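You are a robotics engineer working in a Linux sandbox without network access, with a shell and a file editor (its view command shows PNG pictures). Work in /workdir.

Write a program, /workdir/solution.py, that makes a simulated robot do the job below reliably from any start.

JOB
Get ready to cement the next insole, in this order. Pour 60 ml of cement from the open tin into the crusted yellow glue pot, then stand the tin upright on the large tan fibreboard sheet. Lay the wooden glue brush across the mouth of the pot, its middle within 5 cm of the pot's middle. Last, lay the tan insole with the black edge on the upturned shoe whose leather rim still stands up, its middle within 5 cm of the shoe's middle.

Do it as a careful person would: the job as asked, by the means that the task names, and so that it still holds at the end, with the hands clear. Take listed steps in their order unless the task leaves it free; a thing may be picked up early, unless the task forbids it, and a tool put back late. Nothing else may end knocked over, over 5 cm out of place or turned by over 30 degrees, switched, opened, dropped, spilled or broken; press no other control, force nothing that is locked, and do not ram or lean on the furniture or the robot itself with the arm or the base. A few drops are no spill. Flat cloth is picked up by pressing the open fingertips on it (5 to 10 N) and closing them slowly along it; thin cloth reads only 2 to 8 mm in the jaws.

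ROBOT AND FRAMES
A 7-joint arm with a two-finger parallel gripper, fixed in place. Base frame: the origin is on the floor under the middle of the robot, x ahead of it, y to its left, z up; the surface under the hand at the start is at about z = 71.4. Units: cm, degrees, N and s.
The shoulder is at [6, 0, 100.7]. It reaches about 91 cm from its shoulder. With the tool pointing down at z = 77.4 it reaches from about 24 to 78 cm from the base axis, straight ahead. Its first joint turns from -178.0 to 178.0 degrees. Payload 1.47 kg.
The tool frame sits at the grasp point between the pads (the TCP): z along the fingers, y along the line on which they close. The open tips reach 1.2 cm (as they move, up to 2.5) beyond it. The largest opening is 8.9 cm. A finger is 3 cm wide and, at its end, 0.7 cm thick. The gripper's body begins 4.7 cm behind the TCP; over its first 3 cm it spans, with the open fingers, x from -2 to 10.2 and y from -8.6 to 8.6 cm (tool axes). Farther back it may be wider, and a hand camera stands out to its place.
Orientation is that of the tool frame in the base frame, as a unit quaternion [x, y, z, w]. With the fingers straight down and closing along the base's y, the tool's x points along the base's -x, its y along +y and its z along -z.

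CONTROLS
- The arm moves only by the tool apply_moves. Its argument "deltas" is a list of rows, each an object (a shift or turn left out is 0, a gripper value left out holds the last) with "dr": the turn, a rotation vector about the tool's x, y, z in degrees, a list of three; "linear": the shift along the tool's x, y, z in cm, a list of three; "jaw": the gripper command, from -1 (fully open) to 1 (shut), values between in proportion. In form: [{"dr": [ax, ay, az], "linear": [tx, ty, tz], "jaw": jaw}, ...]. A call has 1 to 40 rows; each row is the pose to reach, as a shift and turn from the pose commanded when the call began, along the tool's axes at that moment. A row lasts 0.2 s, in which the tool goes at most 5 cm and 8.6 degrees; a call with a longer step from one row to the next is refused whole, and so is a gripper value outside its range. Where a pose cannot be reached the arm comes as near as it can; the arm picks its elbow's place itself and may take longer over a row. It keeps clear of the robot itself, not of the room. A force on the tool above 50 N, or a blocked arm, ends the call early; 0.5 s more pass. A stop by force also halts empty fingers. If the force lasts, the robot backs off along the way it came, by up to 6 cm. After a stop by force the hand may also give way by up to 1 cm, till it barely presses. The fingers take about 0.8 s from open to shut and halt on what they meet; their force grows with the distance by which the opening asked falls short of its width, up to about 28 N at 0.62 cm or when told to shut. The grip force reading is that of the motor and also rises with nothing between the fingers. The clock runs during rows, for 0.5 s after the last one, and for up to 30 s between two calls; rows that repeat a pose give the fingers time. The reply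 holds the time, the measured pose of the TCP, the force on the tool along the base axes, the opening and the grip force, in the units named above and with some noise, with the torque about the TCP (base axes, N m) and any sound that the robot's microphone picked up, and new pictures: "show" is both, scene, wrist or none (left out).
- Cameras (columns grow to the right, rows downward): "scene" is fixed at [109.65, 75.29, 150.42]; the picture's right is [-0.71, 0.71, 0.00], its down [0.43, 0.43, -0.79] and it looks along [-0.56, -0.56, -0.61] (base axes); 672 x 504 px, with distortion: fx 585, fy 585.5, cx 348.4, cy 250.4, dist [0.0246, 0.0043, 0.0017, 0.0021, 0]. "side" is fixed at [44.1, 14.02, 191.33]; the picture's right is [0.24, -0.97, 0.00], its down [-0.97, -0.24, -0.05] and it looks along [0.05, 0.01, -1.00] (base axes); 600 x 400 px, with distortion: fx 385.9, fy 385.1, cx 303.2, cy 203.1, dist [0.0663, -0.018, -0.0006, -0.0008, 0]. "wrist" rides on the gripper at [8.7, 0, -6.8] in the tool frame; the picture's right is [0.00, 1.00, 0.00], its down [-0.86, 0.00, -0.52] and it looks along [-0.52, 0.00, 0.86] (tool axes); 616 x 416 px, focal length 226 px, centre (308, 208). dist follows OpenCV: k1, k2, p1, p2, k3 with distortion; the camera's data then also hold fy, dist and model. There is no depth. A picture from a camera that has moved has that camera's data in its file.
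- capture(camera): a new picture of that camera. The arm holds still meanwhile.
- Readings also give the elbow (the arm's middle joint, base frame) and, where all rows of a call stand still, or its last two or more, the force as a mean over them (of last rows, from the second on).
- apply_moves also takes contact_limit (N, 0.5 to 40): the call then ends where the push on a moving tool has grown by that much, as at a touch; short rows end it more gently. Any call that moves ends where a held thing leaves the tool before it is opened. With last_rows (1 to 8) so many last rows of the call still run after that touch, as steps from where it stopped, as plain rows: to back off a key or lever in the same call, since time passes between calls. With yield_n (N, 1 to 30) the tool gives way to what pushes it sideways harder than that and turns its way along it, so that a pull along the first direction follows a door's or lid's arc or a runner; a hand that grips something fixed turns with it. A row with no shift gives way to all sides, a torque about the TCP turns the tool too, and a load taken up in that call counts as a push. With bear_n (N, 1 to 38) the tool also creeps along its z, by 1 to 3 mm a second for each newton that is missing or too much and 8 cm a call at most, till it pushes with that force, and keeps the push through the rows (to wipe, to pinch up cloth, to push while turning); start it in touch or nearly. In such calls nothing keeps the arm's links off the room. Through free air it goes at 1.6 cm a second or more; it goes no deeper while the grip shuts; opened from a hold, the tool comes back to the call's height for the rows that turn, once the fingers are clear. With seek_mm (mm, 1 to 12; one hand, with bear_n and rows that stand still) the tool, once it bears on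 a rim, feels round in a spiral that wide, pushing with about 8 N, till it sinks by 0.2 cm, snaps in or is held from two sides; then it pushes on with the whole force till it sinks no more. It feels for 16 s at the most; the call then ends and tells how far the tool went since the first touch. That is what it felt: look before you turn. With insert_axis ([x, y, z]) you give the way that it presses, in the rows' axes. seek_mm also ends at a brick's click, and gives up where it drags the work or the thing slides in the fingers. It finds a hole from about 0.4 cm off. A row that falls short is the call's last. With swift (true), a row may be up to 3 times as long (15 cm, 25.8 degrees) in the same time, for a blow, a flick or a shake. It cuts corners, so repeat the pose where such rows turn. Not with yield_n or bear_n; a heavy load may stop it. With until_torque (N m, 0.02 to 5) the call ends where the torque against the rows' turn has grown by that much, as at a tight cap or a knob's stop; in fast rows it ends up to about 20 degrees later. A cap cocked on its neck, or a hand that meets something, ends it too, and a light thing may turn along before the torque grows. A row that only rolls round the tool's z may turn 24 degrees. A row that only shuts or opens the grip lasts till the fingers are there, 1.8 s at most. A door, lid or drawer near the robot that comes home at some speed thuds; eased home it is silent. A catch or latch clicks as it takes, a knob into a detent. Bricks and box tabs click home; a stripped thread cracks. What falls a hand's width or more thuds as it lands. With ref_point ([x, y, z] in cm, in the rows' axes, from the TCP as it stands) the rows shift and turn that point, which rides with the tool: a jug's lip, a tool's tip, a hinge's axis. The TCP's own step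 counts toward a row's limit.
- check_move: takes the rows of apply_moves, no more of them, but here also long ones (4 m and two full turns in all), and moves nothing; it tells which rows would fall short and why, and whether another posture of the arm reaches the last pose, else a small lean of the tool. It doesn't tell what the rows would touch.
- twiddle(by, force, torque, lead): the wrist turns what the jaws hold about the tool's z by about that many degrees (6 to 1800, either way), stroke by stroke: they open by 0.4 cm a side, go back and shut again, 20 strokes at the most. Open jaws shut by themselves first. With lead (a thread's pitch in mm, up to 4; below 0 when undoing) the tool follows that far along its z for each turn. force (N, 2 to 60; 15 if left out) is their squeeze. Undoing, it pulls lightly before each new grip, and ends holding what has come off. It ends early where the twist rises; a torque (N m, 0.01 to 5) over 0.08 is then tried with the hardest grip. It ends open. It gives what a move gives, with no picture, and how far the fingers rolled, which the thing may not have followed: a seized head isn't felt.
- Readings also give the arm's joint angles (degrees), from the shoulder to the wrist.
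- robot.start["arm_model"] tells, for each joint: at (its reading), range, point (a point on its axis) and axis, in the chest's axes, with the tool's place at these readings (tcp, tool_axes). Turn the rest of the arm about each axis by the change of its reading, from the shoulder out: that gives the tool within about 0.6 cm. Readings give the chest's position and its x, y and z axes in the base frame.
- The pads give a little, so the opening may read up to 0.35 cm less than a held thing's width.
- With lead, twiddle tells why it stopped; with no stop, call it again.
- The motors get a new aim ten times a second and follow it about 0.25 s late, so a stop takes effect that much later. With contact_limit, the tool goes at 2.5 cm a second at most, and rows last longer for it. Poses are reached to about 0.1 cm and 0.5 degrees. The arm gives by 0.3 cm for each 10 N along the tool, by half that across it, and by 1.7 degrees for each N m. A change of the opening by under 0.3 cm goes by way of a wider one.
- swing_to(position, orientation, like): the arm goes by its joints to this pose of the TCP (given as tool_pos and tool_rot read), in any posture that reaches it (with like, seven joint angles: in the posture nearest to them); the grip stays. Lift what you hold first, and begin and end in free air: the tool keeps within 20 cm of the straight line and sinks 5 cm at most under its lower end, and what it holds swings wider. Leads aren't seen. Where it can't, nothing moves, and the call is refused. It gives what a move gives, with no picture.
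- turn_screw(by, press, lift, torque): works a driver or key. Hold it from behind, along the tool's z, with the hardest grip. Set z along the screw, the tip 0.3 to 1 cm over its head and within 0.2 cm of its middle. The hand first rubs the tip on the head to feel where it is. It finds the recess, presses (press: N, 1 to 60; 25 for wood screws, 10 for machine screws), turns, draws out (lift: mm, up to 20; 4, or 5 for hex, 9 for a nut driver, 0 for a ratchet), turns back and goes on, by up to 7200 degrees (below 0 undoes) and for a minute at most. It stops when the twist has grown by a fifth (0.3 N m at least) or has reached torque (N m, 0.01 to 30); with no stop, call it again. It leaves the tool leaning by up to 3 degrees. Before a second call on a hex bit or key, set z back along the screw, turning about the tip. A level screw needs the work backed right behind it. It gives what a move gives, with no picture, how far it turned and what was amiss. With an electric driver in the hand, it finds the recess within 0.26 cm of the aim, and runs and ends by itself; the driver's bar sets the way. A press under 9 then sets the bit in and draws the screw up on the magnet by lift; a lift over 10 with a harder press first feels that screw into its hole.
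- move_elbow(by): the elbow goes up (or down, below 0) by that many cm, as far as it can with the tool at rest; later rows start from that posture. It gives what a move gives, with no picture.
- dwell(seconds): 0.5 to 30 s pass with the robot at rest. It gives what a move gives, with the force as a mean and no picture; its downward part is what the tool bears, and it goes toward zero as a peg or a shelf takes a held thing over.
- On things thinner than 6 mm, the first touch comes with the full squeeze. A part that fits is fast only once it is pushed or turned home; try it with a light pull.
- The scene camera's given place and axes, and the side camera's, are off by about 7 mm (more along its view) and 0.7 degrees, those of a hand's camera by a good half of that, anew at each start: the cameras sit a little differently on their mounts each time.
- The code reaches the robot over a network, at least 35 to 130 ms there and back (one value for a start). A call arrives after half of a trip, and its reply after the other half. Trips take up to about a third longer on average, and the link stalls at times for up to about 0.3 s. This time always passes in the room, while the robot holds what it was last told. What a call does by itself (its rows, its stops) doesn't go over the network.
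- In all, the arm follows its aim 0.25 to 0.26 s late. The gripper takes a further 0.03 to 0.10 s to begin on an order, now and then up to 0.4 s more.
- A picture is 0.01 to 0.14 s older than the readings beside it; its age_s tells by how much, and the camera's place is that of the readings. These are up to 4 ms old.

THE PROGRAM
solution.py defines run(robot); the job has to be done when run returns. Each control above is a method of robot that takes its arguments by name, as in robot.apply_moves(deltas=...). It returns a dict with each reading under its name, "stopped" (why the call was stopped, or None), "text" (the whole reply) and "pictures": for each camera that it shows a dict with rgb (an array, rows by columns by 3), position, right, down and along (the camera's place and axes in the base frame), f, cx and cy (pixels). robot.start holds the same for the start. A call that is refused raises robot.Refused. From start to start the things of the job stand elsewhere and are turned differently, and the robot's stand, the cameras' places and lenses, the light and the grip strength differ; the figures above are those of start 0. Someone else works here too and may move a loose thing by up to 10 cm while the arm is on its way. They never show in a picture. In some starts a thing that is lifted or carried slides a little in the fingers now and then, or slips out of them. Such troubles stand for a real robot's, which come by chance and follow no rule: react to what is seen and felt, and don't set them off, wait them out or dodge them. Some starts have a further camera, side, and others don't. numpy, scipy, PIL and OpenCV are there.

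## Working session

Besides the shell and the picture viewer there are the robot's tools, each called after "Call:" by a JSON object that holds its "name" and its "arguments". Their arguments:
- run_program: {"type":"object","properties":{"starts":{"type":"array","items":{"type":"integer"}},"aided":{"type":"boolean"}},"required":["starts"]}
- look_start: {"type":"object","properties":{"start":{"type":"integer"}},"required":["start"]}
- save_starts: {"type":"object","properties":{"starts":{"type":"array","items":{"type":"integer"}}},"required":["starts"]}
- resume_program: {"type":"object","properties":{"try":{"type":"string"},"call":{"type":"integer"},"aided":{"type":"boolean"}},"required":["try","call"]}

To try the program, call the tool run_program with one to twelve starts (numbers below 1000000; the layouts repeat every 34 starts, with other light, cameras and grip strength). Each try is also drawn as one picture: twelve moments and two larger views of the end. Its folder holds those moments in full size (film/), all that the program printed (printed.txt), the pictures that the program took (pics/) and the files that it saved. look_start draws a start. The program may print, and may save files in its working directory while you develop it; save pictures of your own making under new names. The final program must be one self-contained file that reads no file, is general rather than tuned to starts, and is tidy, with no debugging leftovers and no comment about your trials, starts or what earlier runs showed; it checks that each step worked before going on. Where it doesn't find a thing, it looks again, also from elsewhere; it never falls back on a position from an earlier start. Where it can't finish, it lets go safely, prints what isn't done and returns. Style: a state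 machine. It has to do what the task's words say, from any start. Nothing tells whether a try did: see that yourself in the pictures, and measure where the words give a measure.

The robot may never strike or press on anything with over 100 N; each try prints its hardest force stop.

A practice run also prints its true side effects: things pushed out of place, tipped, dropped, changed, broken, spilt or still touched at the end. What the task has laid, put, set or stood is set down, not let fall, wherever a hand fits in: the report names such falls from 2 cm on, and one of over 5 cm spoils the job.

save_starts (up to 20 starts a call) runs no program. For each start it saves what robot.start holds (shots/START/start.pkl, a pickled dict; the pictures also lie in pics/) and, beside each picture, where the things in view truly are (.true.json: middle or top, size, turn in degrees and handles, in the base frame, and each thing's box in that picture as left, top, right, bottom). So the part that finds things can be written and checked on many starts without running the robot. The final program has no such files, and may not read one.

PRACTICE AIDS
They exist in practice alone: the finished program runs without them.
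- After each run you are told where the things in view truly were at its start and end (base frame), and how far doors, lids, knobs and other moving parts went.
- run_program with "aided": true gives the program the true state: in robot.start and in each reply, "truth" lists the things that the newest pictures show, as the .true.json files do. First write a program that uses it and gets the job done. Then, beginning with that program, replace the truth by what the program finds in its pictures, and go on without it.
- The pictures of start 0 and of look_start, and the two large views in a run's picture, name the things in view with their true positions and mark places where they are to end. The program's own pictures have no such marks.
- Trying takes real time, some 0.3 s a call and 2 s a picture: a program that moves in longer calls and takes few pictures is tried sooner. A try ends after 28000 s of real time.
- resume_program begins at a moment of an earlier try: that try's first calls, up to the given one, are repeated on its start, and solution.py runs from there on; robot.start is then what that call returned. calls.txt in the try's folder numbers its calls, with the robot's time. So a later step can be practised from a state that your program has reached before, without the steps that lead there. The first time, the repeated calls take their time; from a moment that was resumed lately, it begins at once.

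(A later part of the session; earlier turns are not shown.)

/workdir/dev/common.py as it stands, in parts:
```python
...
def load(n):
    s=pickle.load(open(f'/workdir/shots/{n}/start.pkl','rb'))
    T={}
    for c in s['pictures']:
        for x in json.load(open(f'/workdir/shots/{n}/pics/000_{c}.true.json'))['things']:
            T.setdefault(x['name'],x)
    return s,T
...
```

View /workdir/runs/031_start2041/film.png

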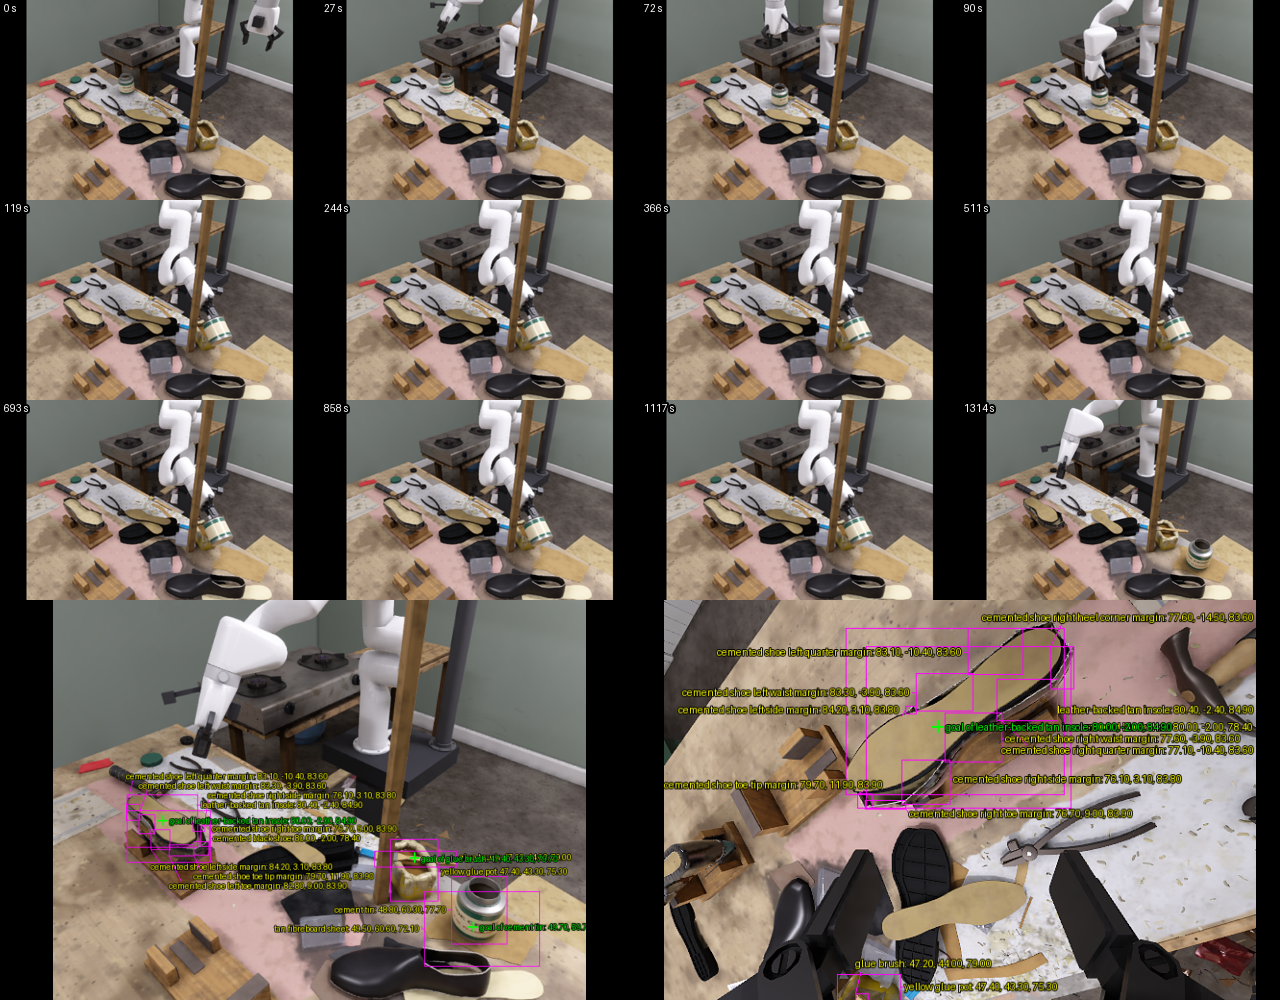

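View /workdir/runs/031_start2050/film.png

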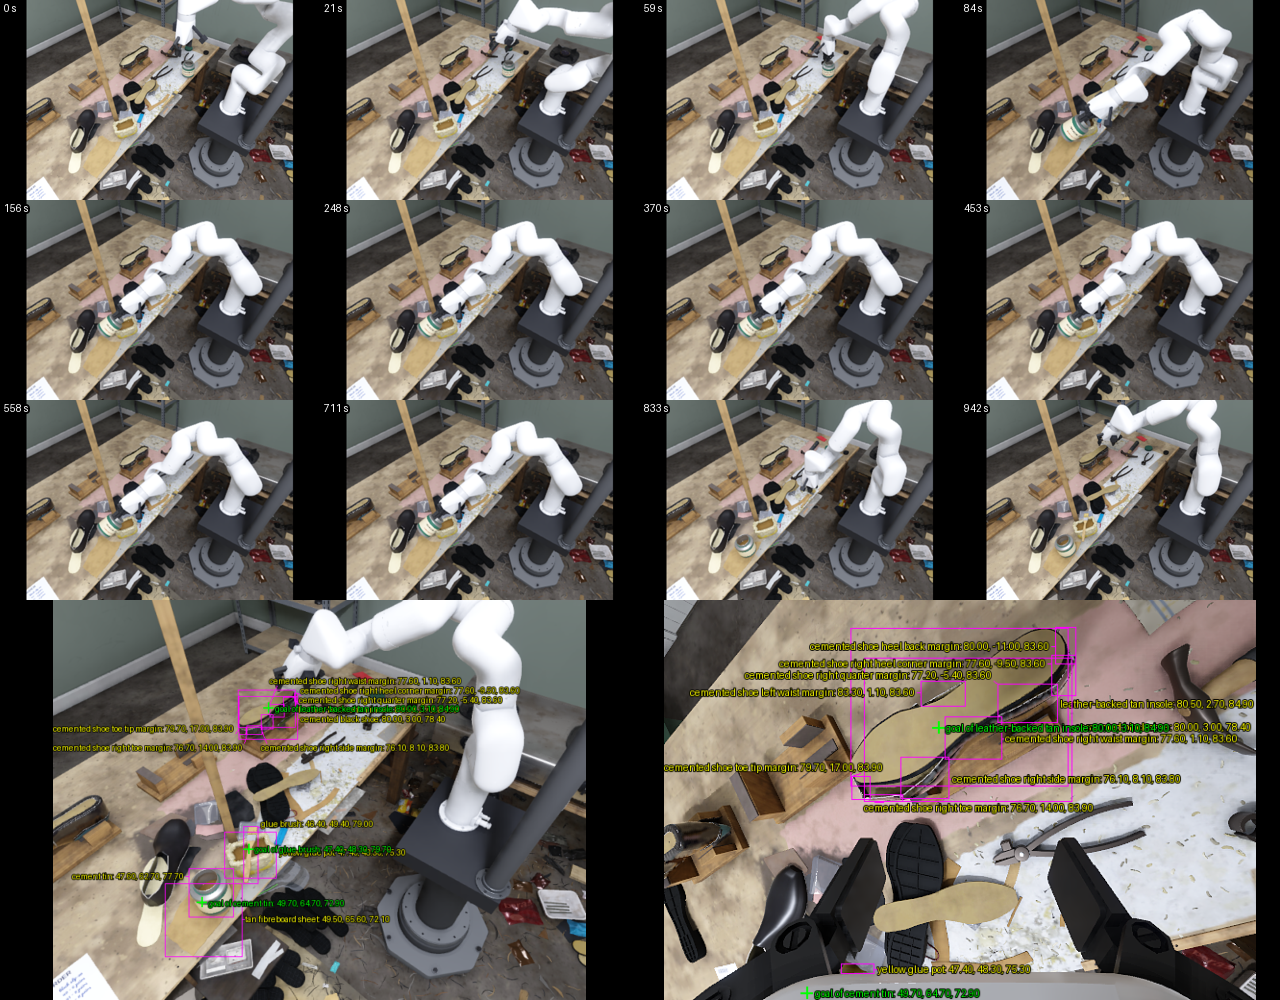

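```bash
cd /workdir && cat src/d_job.py
```

```text
# -------------------------------------------------------- looking and moving

CARRY_HEIGHT = 24.0       # of the TCP above the bench
CARRY_RADIUS = 64.0       # how far out the upright tool gets at that height


class Worker:
    """What all steps need: where things are, what is held, and safe ways to go."""

    def __init__(self, robot):
        self.robot, self.arm = robot, Arm(robot)
        self.mount, self.white, self.bench = np.zeros(6), None, None
        self.things = {}      # the latest sighting of each kind
        self.handling = None  # the kind that is being picked up, carried or set down
        self.held = None      # its pose in the tool frame, and the grasp it was taken with

    def cargo(self):
        return [self.held.kind.hull @ self.held.R.T + self.held.p] if self.held else []

    def view(self):
        return View(self.arm.reply, self.cargo()).correct(self.mount, self.white)

    def gap(self, p, R, opening=None):
        """The room between the hand at a pose and the post or the standing tin."""
        poles = []
        for kind, heights, radius in ((POST, (0, 70), 1.7), (TIN, (-11, -3), 4.6)):
            if kind in self.things and not (kind is TIN and self.handling is TIN):
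                thing = self.things[kind]
                poles.append(Thing(line=thing.p + np.arange(*heights)[:, None] * thing.R[:, 2], radius=radius))
        opening = self.arm.opening if opening is None else opening
        return min([clearance(pole, p, R, opening, self.cargo()) for pole in poles], default=np.inf)

    def go(self, *poses, **options):
        """Follow the poses, unless that leads into an obstacle."""
        limit = min(0.3, self.gap(self.arm.p, self.arm.R) - 0.2)
        if min(self.gap(*pose) for pose in self.arm.steps(poses)) < limit:
            raise Trouble("the way is not clear")
        return self.arm.follow(poses, **options)

    def travel(self, p, R, **options):
        """Go to a pose by way of the carrying height, drawn in as far as the post asks."""
        arm = self.arm
        ends = np.array([arm.to_polar(arm.p, arm.R), arm.to_polar(p, R)])
        ends[:, 2] = max(*ends[:, 2], self.bench + CARRY_HEIGHT)
        wanted = min(4, self.gap(arm.p, arm.R) - 0.5, self.gap(p, R) - 0.5)
        for radius in np.arange(CARRY_RADIUS, 28, -3):
            ends[:, 1] = np.minimum(ends[:, 1], radius)
            poses = [*map(arm.from_polar, ends), (p, R)]
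            if min(self.gap(*pose) for pose in arm.steps(poses)) > wanted:
                break
        self.go(*poses, **options)

    def leaning(self, pose, most):
        """The least lean, and pose(lean), that the arm reaches with a little to spare."""
        for lean in range(most + 1):
            p, R = pose(lean)
            if self.arm.reaches(p + UP, R):
                return lean, p, R
        raise Trouble("the place is out of reach")

    def spot(self, kind, views, reach=13, heights=None):
        """Search round a thing's last place; None unless it is seen there."""
        known = self.things[kind]
        heights = heights or [self.bench + height for height in kind.heights]
        thing = search(kind, views, grid(known.p, reach, heights))
        return thing if thing.fit >= kind.least else None

    def shift(self, kind, thing):
        """How far a sighting is from the one before, with 5 degrees as 1 cm."""
        known = self.things[kind]
        turned = 0 if kind.round else wrap(thing.yaw - known.yaw, 180 if kind is POT else 360)
        return max(apart(thing.p, known.p), abs(turned) / 5)

    def find(self, kind):
        """See a thing again in the last picture and tell whether it is where it was.
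        If not, look for it from three other places."""
        views = [self.view()]
        close, thing = self.spot(kind, views, reach=1), self.spot(kind, views)
        if close and self.shift(kind, close) < 1.5 and (not thing or close.fit > thing.fit - 0.06):
            self.things[kind] = close
            return True
        arm, views, place = self.arm, [], (thing or self.things[kind]).p
        spin = 80 if arm.to_polar(arm.p, arm.R)[3] > 0 else -80
        for aside in (-12, 0, 12):
            bearing = arm.bearing(place) + aside
            spots = [arm.point(bearing, radius, self.bench + 29)
                     for radius in np.arange(np.clip(arm.radius(place) - 14, 32, 60), 29, -3)]
            R = hand(bearing + spin)
            self.travel(next((p for p in spots if self.gap(p, R) > 4), spots[-1]), R, speed=12, look=True)
            views.append(self.view())
        thing = self.spot(kind, views, reach=30)
        if not thing:
            raise Trouble(f"the {kind.name} is not to be seen")
        self.things[kind] = thing
        return False

    def approach(self, kind, viewpoint, **options):
        """Go to viewpoint(thing) until the thing is seen to be where it was thought."""
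        for _ in range(3):
            self.travel(*viewpoint(self.things[kind]), look=True, **options)
            if self.find(kind):
                return self.things[kind]
        raise Trouble(f"the {kind.name} does not stay in one place")

    def check_unmoved(self, kind):
        """Object if the last picture, which shows only part of a thing, puts it elsewhere."""
        known, views = self.things[kind], [self.view()]
        here = refine(kind, views, known.p, known.R, kind.spread / 3, rounds=4)
        there = search(kind, views, grid(known.p, 12, [known.p[2]]))
        if apart(there.p, known.p) > 2 and there.fit > here.fit + 0.1:
            raise Trouble(f"the {kind.name} has been moved")

    def check_hold(self):
        """Measure in the last picture how the held thing sits in the fingers."""
        arm, held = self.arm, self.held
        view = View(arm.reply).correct(self.mount, self.white)
        thing = refine(held.kind, [view], arm.p + arm.R @ held.p, arm.R @ held.R, held.kind.play, rounds=18)
        seen = thing.fit > 0.33
        if seen:
            held.p, held.R = arm.R.T @ (thing.p - arm.p), arm.R.T @ thing.R
        return seen

    def take(self, kind, grasps, opening, widths, deeper=0.0, inward=0.0):
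        """Home in on a thing, grip it and lift it, `inward` cm away from the bench's
        near edge. grasps(thing) lists the poses that would do, best first; `widths`
        bounds what the fingers should read."""
        arm, self.handling = self.arm, kind

        def grasp(thing, above=0):
            for p, R in grasps(thing):
                if abs(arm.to_polar(p, R)[3]) < 150 and arm.reaches(p, R) and self.gap(p, R, opening) > 1:
                    return p + above * UP, R
            raise Trouble(f"the hand cannot get at the {kind.name}")

        for _ in range(3):
            thing = self.approach(kind, lambda thing: grasp(thing, 14), opening=FULL_OPENING)
            arm.raise_elbow(may_swing=True)
            self.go(grasp(thing, 4), opening=opening, speed=12, look=True)
            if self.find(kind):
                break
        else:
            raise Trouble(f"the {kind.name} does not stay in one place")
        thing = self.things[kind]
        p, R = grasp(thing)
        arm.follow([(p + 3.5 * UP, R), (p + 2 * UP, R)], speed=6)
        if arm.move(p - deeper * UP, R, speed=2, touch=3):
            if arm.p[2] > p[2] + 0.6:
                raise Trouble(f"the fingers met something above the {kind.name}")
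            arm.move(arm.p + 0.12 * UP)
        arm.set_fingers(0, 0.6)
        if not widths[0] < arm.opening < widths[1]:
            width = arm.opening
            arm.set_fingers(opening)
            raise Trouble(f"the fingers read {width:.1f} cm, which is not the {kind.name}")
        axes = R @ np.diag([1, -1, -1]) if kind.round else thing.R
        self.held = Thing(kind=kind, p=R.T @ (thing.p - arm.p), R=R.T @ axes, grasp=(arm.p, R), opening=opening)
        arm.gripping = True
        within = arm.p + inward * heading(arm.bearing(arm.p))
        self.go((arm.p + UP, R), (within + 6 * UP, R), (within + 11 * UP, R), speed=6, look=True)
        if not self.check_hold():
            self.put_back()
            raise Trouble(f"what was lifted does not look like the {kind.name}")

    def set_down(self, p, R, opening, deeper):
        """Lower the held thing to a pose, or up to `deeper` below it until it is
        felt to bear; then let go and draw the fingers off."""
        arm = self.arm
        self.go((p + 2 * UP, R), speed=5)
        if not arm.move(p - deeper * UP, R, speed=1.3, touch=2.2) and deeper:
            raise Trouble(f"nothing is felt under the {self.held.kind.name}")
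        arm.set_fingers(opening, 1.4)
        self.drop_hold()
        arm.move(arm.p - 5 * arm.R[:, 2], speed=5)

    def drop_hold(self):
        """Note that the hand is empty, and that the thing was last seen in it."""
        held, self.held = self.held, None
        p, R = self.arm.p + self.arm.R @ held.p, self.arm.R @ held.R
        self.things[held.kind] = Thing(p=p, R=turn(azimuth(R[:, 0]) * UP), yaw=azimuth(R[:, 0]))

    def put_back(self):
        p, R = self.held.grasp
        self.travel(p + 8 * UP, R, speed=10, rate=20)
        with contextlib.suppress(Trouble):
            self.set_down(p, R, self.held.opening, deeper=1.5)
        if self.held:
            self.set_down(p, R, self.held.opening, deeper=0)


# --------------------------------------------------------------------- job

ML_WANTED = 60.0
NEWTON_PER_ML = 0.0089        # the cement weighs 0.9 g/ml
FASTEST_FLOW = 6.0            # ml/s; spells are timed for this, so they err on the short side
HOLDING_TILT = 65.0           # nothing runs out at this tilt
FIRST_TILT = 81.0
TILT_PER_ML = 0.1             # for each ml that is missing beyond what the last spell gave
POT_RIM = 0.3                 # above the pot's frame
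INSOLE_SEAT = (0, -0.45, 0)   # in the shoe's frame: there both sides of the rim bear it
MOST_SETBACKS = 5             # in any one state

# Survey poses: bearing from the middle of the work, spin, outward lean, radius.
SURVEY = [(48, 0, 45, 40), (25, 50, 30, 38), (18, -20, 45, 42), (-8, 0, 50, 42),
          (-18, -55, 25, 36), (-32, 20, 40, 40), (-55, 0, 35, 40)]
TAKE_STATE = {TIN: "take_tin", BRUSH: "take_brush", INSOLE: "take_insole"}


class Job(Worker):
    """The state machine: each state is a method that returns the next one's name."""

    def __init__(self, robot):
        super().__init__(robot)
        self.setbacks = Counter()
        self.survey_views = []
        self.full_weight, self.poured, self.tilt = None, 0.0, FIRST_TILT
        self.to_do = {"pour": "pour 60 ml of cement into the pot",
                      "stand_tin": "stand the tin on the fibreboard sheet",
                      "lay_brush": "lay the brush across the pot",
                      "lay_insole": "lay the insole on the shoe"}

    def run(self):
        state = "survey"
        while state not in ("done", "give_up"):
            try:
                state = getattr(self, state)()
            except (Trouble, self.robot.Refused) as trouble:
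                print(f"{state}: {trouble}")
                state = self.recover(state, trouble)
        getattr(self, state)()

    def recover(self, state, trouble):
        """Back off and choose where to go on: the same state, or picking up again."""
        arm = self.arm
        self.setbacks[state] += 1
        with contextlib.suppress(Trouble, self.robot.Refused):
            if arm.R[2, 2] < -0.7 and self.bench and arm.p[2] < self.bench + CARRY_HEIGHT - 5:
                arm.move(arm.p - 5 * arm.R[:, 2], speed=5)
        if self.held and not arm.gripping:
            self.drop_hold()
        if self.setbacks[state] > MOST_SETBACKS:
            return "give_up"
        if state == "take_brush" and not self.held and not isinstance(trouble, Slipped):
            return "stroke_brush"
        if self.handling and not self.held:
            return TAKE_STATE[self.handling]
        return state

    def done(self):
        print(f"Done; about {self.poured:.0f} ml were poured.")

    def give_up(self):
        with contextlib.suppress(Trouble, self.robot.Refused):
            if self.held:
                self.put_back()
        print("Not done: " + "; ".join(self.to_do.values()) + ".")

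    def survey(self):
        """Look over the bench, calibrate the hand camera and find everything."""
        arm, scene = self.arm, self.robot.start["pictures"]["scene"]
        eye, gaze = np.array(scene["position"]), np.array(scene["along"])
        middle = arm.bearing(eye + gaze * (arm.shoulder[2] - 26 - eye[2]) / gaze[2])
        height = arm.shoulder[2] + 5.5
        arm.move(arm.point(arm.bearing(arm.p), min(arm.radius(arm.p), 35), height + 2))
        with contextlib.suppress(self.robot.Refused):
            arm.swing(hand(arm.bearing(arm.p)))
        aside = (0, -15, 10, -30, 25, -8)[self.setbacks["survey"]]
        for bearing, spin, lean, radius in SURVEY:
            bearing += middle + aside
            arm.move(arm.point(bearing, radius, height), hand(bearing + spin, bearing, lean),
                     opening=FULL_OPENING, look=True)
            self.survey_views.append(View(arm.reply))
        views = self.survey_views[-2 * len(SURVEY):]
        self.mount, self.bench = calibrate(views)
        self.white = white_of(views)
        views = [view.correct(self.mount, self.white) for view in views]

        def seek(kind, centre, reach):
            places = grid(centre, reach, [self.bench + height for height in kind.heights])
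            ahead = np.abs(wrap(azimuth((places - arm.shoulder).T) - middle)) < 90
            thing = search(kind, views, places[ahead & (apart(places.T, arm.shoulder) > 25)])
            if thing.fit < kind.least:
                raise Trouble(f"the {kind.name} is not to be seen")
            return thing

        for kind in (TIN, POT, SHEET, BRUSH, INSOLE, SHOE):
            self.things[kind] = self.things.get(kind) or seek(kind, arm.shoulder, 92)
        self.things[POST] = seek(POST, self.things[POT].p, 24)
        return "take_tin"

    def take_tin(self):
        """Pinch the far wall of the neck, which leaves the near lip free to pour."""
        def grasps(tin):
            bearing = self.arm.bearing(tin.p)
            return [(tin.p + 2.75 * heading(bearing + aside) + (FINGER_LENGTH - 1.92) * UP,
                     hand(bearing + aside + 90)) for aside in (0, -45, 45, -90, -135)]

        self.take(TIN, grasps, opening=2.6, widths=(0.4, 1.3))
        if self.hangs_loose():
            return "regrip_tin"
        return "pour" if "pour" in self.to_do else "stand_tin"

    def neck_depth(self):
        """How deep the tin's neck is between the fingers in the last picture."""
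        self.check_hold()
        return FINGER_LENGTH - self.held.p[2]

    def hangs_loose(self):
        """Whether the tin has slid so far that a fresh grip is worth trying."""
        return self.neck_depth() < 1.35 and self.setbacks["regrip_tin"] < MOST_SETBACKS - 1

    def regrip_tin(self):
        """Stand the tin where it was taken from, to take it with a fresh grip."""
        self.put_back()
        raise Trouble("the tin had slid down in the fingers")

    def pot_viewpoint(self, pot, back):
        bearing = self.arm.bearing(pot.p)
        radius = min(self.arm.radius(pot.p) - back, CARRY_RADIUS)
        return self.arm.point(bearing + 2, radius, self.bench + CARRY_HEIGHT), hand(bearing + 90)

    def station(self):
        """A free place on the left of the pot, and its bearing."""
        arm, pot = self.arm, self.things[POT]
        p = pot.p - 7 * heading(arm.bearing(pot.p)) + 10 * heading(arm.bearing(pot.p) + 90)
        bearing = arm.bearing(p)
        return arm.point(bearing, min(arm.radius(p), CARRY_RADIUS), self.bench + CARRY_HEIGHT), bearing

    def weigh_poured(self):
        """How much has left the tin; near the goal the noise is averaged for longer."""
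        def poured(seconds):
            return (self.full_weight - self.arm.weigh(seconds)) / NEWTON_PER_ML

        rough = poured(60)
        return rough if rough < ML_WANTED - 6 else (rough + 3 * poured(180)) / 4

    def pour(self):
        """Tip the tin over the pot in spells, weighing it in between."""
        arm = self.arm
        pot = self.approach(POT, lambda pot: self.pot_viewpoint(pot, 13), speed=12, rate=20)
        _, bearing = self.station()
        # Tilting far out keeps the upper arm off the vertical, where the elbow would swing round.
        station = arm.point(bearing, CARRY_RADIUS, self.bench + CARRY_HEIGHT)
        self.go((station, hand(bearing + 90)), speed=12, rate=20, look=True)
        if self.hangs_loose():
            return "regrip_tin"
        arm.raise_elbow(may_swing=True)

        def tilted(lip, way, tilt):
            R = hand(way + 90, way, tilt)
            return lip - R @ (self.held.p + [0, -3.0, 0]), R

        def over(way, tilt):
            rise = POT_RIM + 1.3 + 1.5 / sin(tilt) + max(0, 5.6 * cos(tilt) / sin(tilt))
            return tilted(pot.p + 0.5 * heading(way) + rise * UP, way, tilt)

        def merit(way):
            room = min(2.5, self.gap(*over(way, HOLDING_TILT)), self.gap(*over(way, 85)))
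            return room - abs(wrap(way - pot.yaw, 180)) / 20

        def tip(start, end, rate):
            arm.follow([over(way, tilt) for tilt in np.linspace(start, end, 5)], speed=5, rate=rate)

        way = max(arm.bearing(pot.p) + np.arange(-30, 31, 2), key=merit)
        tilting = [tilted(station - 3 * heading(bearing) - 2 * UP, bearing, tilt)
                   for tilt in (0, 20, 40, HOLDING_TILT)]
        p, R = over(way, HOLDING_TILT)
        beside = p + 3 * heading(way + 90) + 3 * UP, R
        self.go(*tilting, speed=10, rate=15)
        arm.raise_elbow()
        try:
            self.go(beside, speed=8, rate=15)
            arm.raise_elbow()
            arm.move(*beside, look=True)
            self.check_unmoved(POT)
            self.check_hold()
            self.go(over(way, HOLDING_TILT), speed=5)
            arm.wait(2)
            self.full_weight = self.full_weight or arm.weigh(300)
            while self.poured < ML_WANTED - 2:
                self.go(over(way, HOLDING_TILT), speed=5, look=True)
                self.check_unmoved(POT)
                if self.neck_depth() < 0.85:
                    return "regrip_tin"
                if self.tilt > 90:
                    raise Trouble("no more cement comes out")
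                tip(HOLDING_TILT, self.tilt, rate=6)
                arm.wait(max(0.5, (ML_WANTED - self.poured) / FASTEST_FLOW))
                tip(self.tilt, HOLDING_TILT, rate=10)
                arm.wait(2)
                before, self.poured = self.poured, self.weigh_poured()
                missing, given = ML_WANTED - self.poured, self.poured - before
                self.tilt += np.clip(TILT_PER_ML * (missing - given), -1, 1.5)
            del self.to_do["pour"]
        finally:
            arm.follow([beside, tilting[-1]], speed=8, rate=15)
            arm.raise_elbow()
            arm.follow(tilting[::-1], speed=10, rate=15)
        return "stand_tin"

    def stand_tin(self):
        """Turn the tin to the far side of the hand and stand it on the sheet."""
        arm = self.arm
        station, bearing = self.station()
        sheet = self.approach(SHEET, lambda _: (station, hand(bearing - 90)), speed=10, rate=25)
        bearing, radius = arm.bearing(sheet.p), arm.radius(sheet.p)
        near_edge = arm.point(bearing, radius - np.clip(radius - 74.5, 0, 2.5) - 4.5, sheet.p[2])

        def standing(lean):
            R = hand(bearing - 90, bearing, lean)
            return near_edge - R @ (self.held.p + [0, 4.5, 11]), R

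        lean, p, R = self.leaning(standing, 22)
        arm.raise_elbow()
        self.travel(p + 5 * UP - 3 * heading(bearing), R, speed=10, look=True)
        self.check_hold()
        self.check_unmoved(SHEET)
        self.set_down(*standing(lean), opening=min(2.8 + 22 * sin(lean), FULL_OPENING), deeper=1.2)
        arm.move(arm.p + 6 * UP - 6 * heading(bearing), opening=FULL_OPENING, look=True)
        self.find(TIN)
        if apart(self.things[TIN].p, sheet.p) > 5:
            raise Trouble("the tin does not stand on the sheet")
        del self.to_do["stand_tin"]
        return "take_brush"

    def brush_side(self, brush):
        """Of the two directions along the brush, the one to the arm's left."""
        left = self.arm.bearing(brush.p) + 90
        return left + wrap(brush.yaw - left, 180)

    def take_brush(self):
        """Grip the brush's middle, the fingertips just clear of what it lies on."""
        def grasps(brush):
            p = brush.p + (FINGER_LENGTH - 0.65) * UP
            return [(p, hand(self.brush_side(brush) + flip)) for flip in (0, 180)]

        self.take(BRUSH, grasps, opening=3.6, widths=(0.8, 2.9), deeper=0.5, inward=5)
        return "lay_brush"

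    def stroke_brush(self):
        """Draw the fingers across just above the brush, which lays it flat should it
        stand on its edge. Near the pot there is no room for that."""
        brush = self.things[BRUSH]
        if apart(brush.p, self.things[POT].p) < 18:
            return "take_brush"
        left = self.brush_side(brush)
        R, inward = hand(left), heading(left - 90)
        ferrule = at_height(brush.p + 4.5 * heading(brush.yaw), self.bench + 1.5 + FINGER_LENGTH)
        self.travel(ferrule - 3.5 * inward + 4 * UP, R, opening=0.5)
        self.arm.follow([(ferrule - 3.5 * inward, R), (ferrule + 1.5 * inward, R)], speed=2, touch=3)
        self.arm.move(self.arm.p + 5 * UP, speed=5)
        return "take_brush"

    def lay_brush(self):
        """Lay the brush as squarely across the pot as the post allows."""
        arm = self.arm
        pot = self.approach(POT, lambda pot: self.pot_viewpoint(pot, 10), speed=15)
        self.check_hold()
        bearing = arm.bearing(pot.p)

        def lying(way, lean):
            R = hand(way, way - 90, lean)
            return pot.p + 0.7 * heading(way) + (POT_RIM + 0.7) * UP - R @ self.held.p, R

        def merit(choice):
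            room = min(3, self.gap(*lying(*choice), opening=3.6)) if arm.reaches(*lying(*choice)) else -9
            return room - abs(wrap(choice[0] - pot.yaw - 90, 180)) / 40 - choice[1] / 20

        choice = max(itertools.product(bearing + np.arange(50, 131, 5), range(0, 26, 5)), key=merit)
        p, R = lying(*choice)
        arm.raise_elbow()
        self.travel(p + 5 * UP + 3 * heading(bearing + 135), R, speed=10, look=True)
        self.check_hold()
        self.check_unmoved(POT)
        self.set_down(*lying(*choice), opening=3.6, deeper=1.2)
        radius = min(arm.radius(pot.p) - 12, CARRY_RADIUS)
        self.travel(arm.point(bearing + 3, radius, self.bench + CARRY_HEIGHT), hand(bearing + 10, bearing, 25),
                    look=True)
        self.check_lies_on(BRUSH, POT, POT_RIM + 0.7)
        del self.to_do["lay_brush"]
        return "take_insole"

    def check_lies_on(self, kind, base, rise):
        """Object unless a thing is seen on top of another, near its middle."""
        arm, middle = self.arm, self.things[base].p
        views = [self.view()]
        thing = self.spot(kind, views, reach=6, heights=[middle[2] + rise])
        if not thing:
            self.travel(*arm.from_polar(arm.to_polar(arm.p, arm.R) + [6, -4, 3, 30, 0, 0]), look=True)
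            thing = self.spot(kind, [self.view()], reach=6, heights=[middle[2] + rise])
        if not thing or apart(thing.p, middle) > 4.5:
            raise Trouble(f"the {kind.name} does not lie on the middle of the {base.name}")

    def take_insole(self):
        """Grip the insole's waist, the fingertips just below its edges."""
        def grasps(insole):
            pitch = np.degrees(np.arcsin(-insole.R[2, 0]))
            axes = turn(insole.yaw * UP) @ turn([0, pitch, 0])
            tips = insole.p + axes @ [-3.0, 0.5, -0.85]
            return [(tips + fingertip(4.6) * axes[:, 2], axes @ hand(3 + flip)) for flip in (180, 0)]

        self.take(INSOLE, grasps, opening=6.2, widths=(4.2, 5.7))
        return "lay_insole"

    def lay_insole(self):
        """Lay the insole on the shoe, toe to toe, leaning the hand as reach demands."""
        arm = self.arm

        def camera_side(shoe):
            side = shoe.yaw + azimuth(self.held.R[:, 0])
            return side if abs(wrap(side - arm.bearing(shoe.p))) < 150 else side + 180

        def viewpoint(shoe):
            radius = min(arm.radius(shoe.p) - 16, CARRY_RADIUS)
            return arm.point(arm.bearing(shoe.p) - 2, radius, shoe.p[2] + 12.5), hand(camera_side(shoe))

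        shoe = self.approach(SHOE, viewpoint, speed=12, rate=25)
        self.check_hold()
        bearing = arm.bearing(shoe.p)
        outward = bearing + wrap(shoe.yaw + 90 - bearing, 180)

        def lying(lean):
            R = hand(camera_side(shoe), outward, lean)
            height = shoe.p[2] + 0.1 + max(fingertip(4.6), self.held.p[2] + 0.5) * cos(lean) + 3.0 * sin(lean)
            # From a leaning hand it comes down a little farther out than it is let go.
            place = shoe.p + shoe.R @ INSOLE_SEAT - 1.25 * sin(lean) * heading(outward)
            return at_height(place - R @ self.held.p, height), R

        lean, p, R = self.leaning(lying, 45)
        arm.raise_elbow()
        self.go((p + 4 * UP - 3 * heading(bearing), R), speed=10, look=True)
        self.check_hold()
        self.check_unmoved(SHOE)
        self.set_down(*lying(lean), opening=5.8, deeper=0)
        self.travel(arm.point(bearing, arm.radius(shoe.p) - 12, shoe.p[2] + 13.5), hand(bearing - 35, bearing, 30),
                    opening=FULL_OPENING, look=True)
        self.check_lies_on(INSOLE, SHOE, 0.5)
        del self.to_do["lay_insole"]
        return "done"


def run(robot):
    Job(robot).run()
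```

```bash
cd /workdir && python3 - <<'E'
import json,glob,cv2,numpy as np
d='runs/031_start2041/pics/'
ims=[]
for n in ['011','012','014','017','022','024','025','027','028','030','031','034']:
    j=json.load(open(d+n+'_wrist.json'))
    print(n,{k:j[k] for k in j if k in('position','along','age_s','time')})
for n in ['024','025','027','028','030','031','034','039','041']:
    im=cv2.imread(d+n+'_wrist.png'); cv2.putText(im,n,(5,25),0,0.9,(0,0,255),2); ims.append(cv2.resize(im,(462,312)))
cv2.imwrite('out/s2041.png',np.vstack([np.hstack(ims[i:i+3]) for i in (0,3,6)]))
a=cv2.imread('runs/031_start2041/film/01_27s.png');b=cv2.imread('runs/031_start2041/film/02_72s.png')
cv2.imwrite('out/s2041b.png',np.hstack([a,b]))
E
```

```text
011 {'position': [47.37, -7.89, 116.69], 'along': [0.125, -0.2135, -0.9689], 'age_s': 0.099}
012 {'position': [40.07, -26.33, 116.73], 'along': [0.0568, -0.0436, -0.9974], 'age_s': 0.092}
014 {'position': [50.88, -6.68, 104.38], 'along': [-0.1746, -0.4914, -0.8532], 'age_s': 0.111}
017 {'position': [50.79, -6.46, 94.59], 'along': [-0.1689, -0.4861, -0.8574], 'age_s': 0.105}
022 {'position': [50.9, -6.61, 101.59], 'along': [-0.1748, -0.4842, -0.8574], 'age_s': 0.104}
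024 {'position': [50.21, 14.68, 102.81], 'along': [0.0551, -0.5141, -0.8559], 'age_s': 0.112}
025 {'position': [50.31, 14.19, 116.68], 'along': [0.0622, -0.515, -0.8549], 'age_s': 0.092}
027 {'position': [40.61, 2.3, 107.97], 'along': [-0.1761, -0.486, -0.8561], 'age_s': 0.092}
028 {'position': [39.12, 9.52, 107.7], 'along': [-0.0792, -0.5139, -0.8541], 'age_s': 0.105}
030 {'position': [36.51, 16.14, 107.94], 'along': [0.0316, -0.5216, -0.8526], 'age_s': 0.119}
031 {'position': [50.54, 9.8, 104.88], 'along': [0.0146, -0.5139, -0.8578], 'age_s': 0.087}
034 {'position': [50.58, 9.96, 94.59], 'along': [0.0139, -0.5142, -0.8576], 'age_s': 0.088}
```

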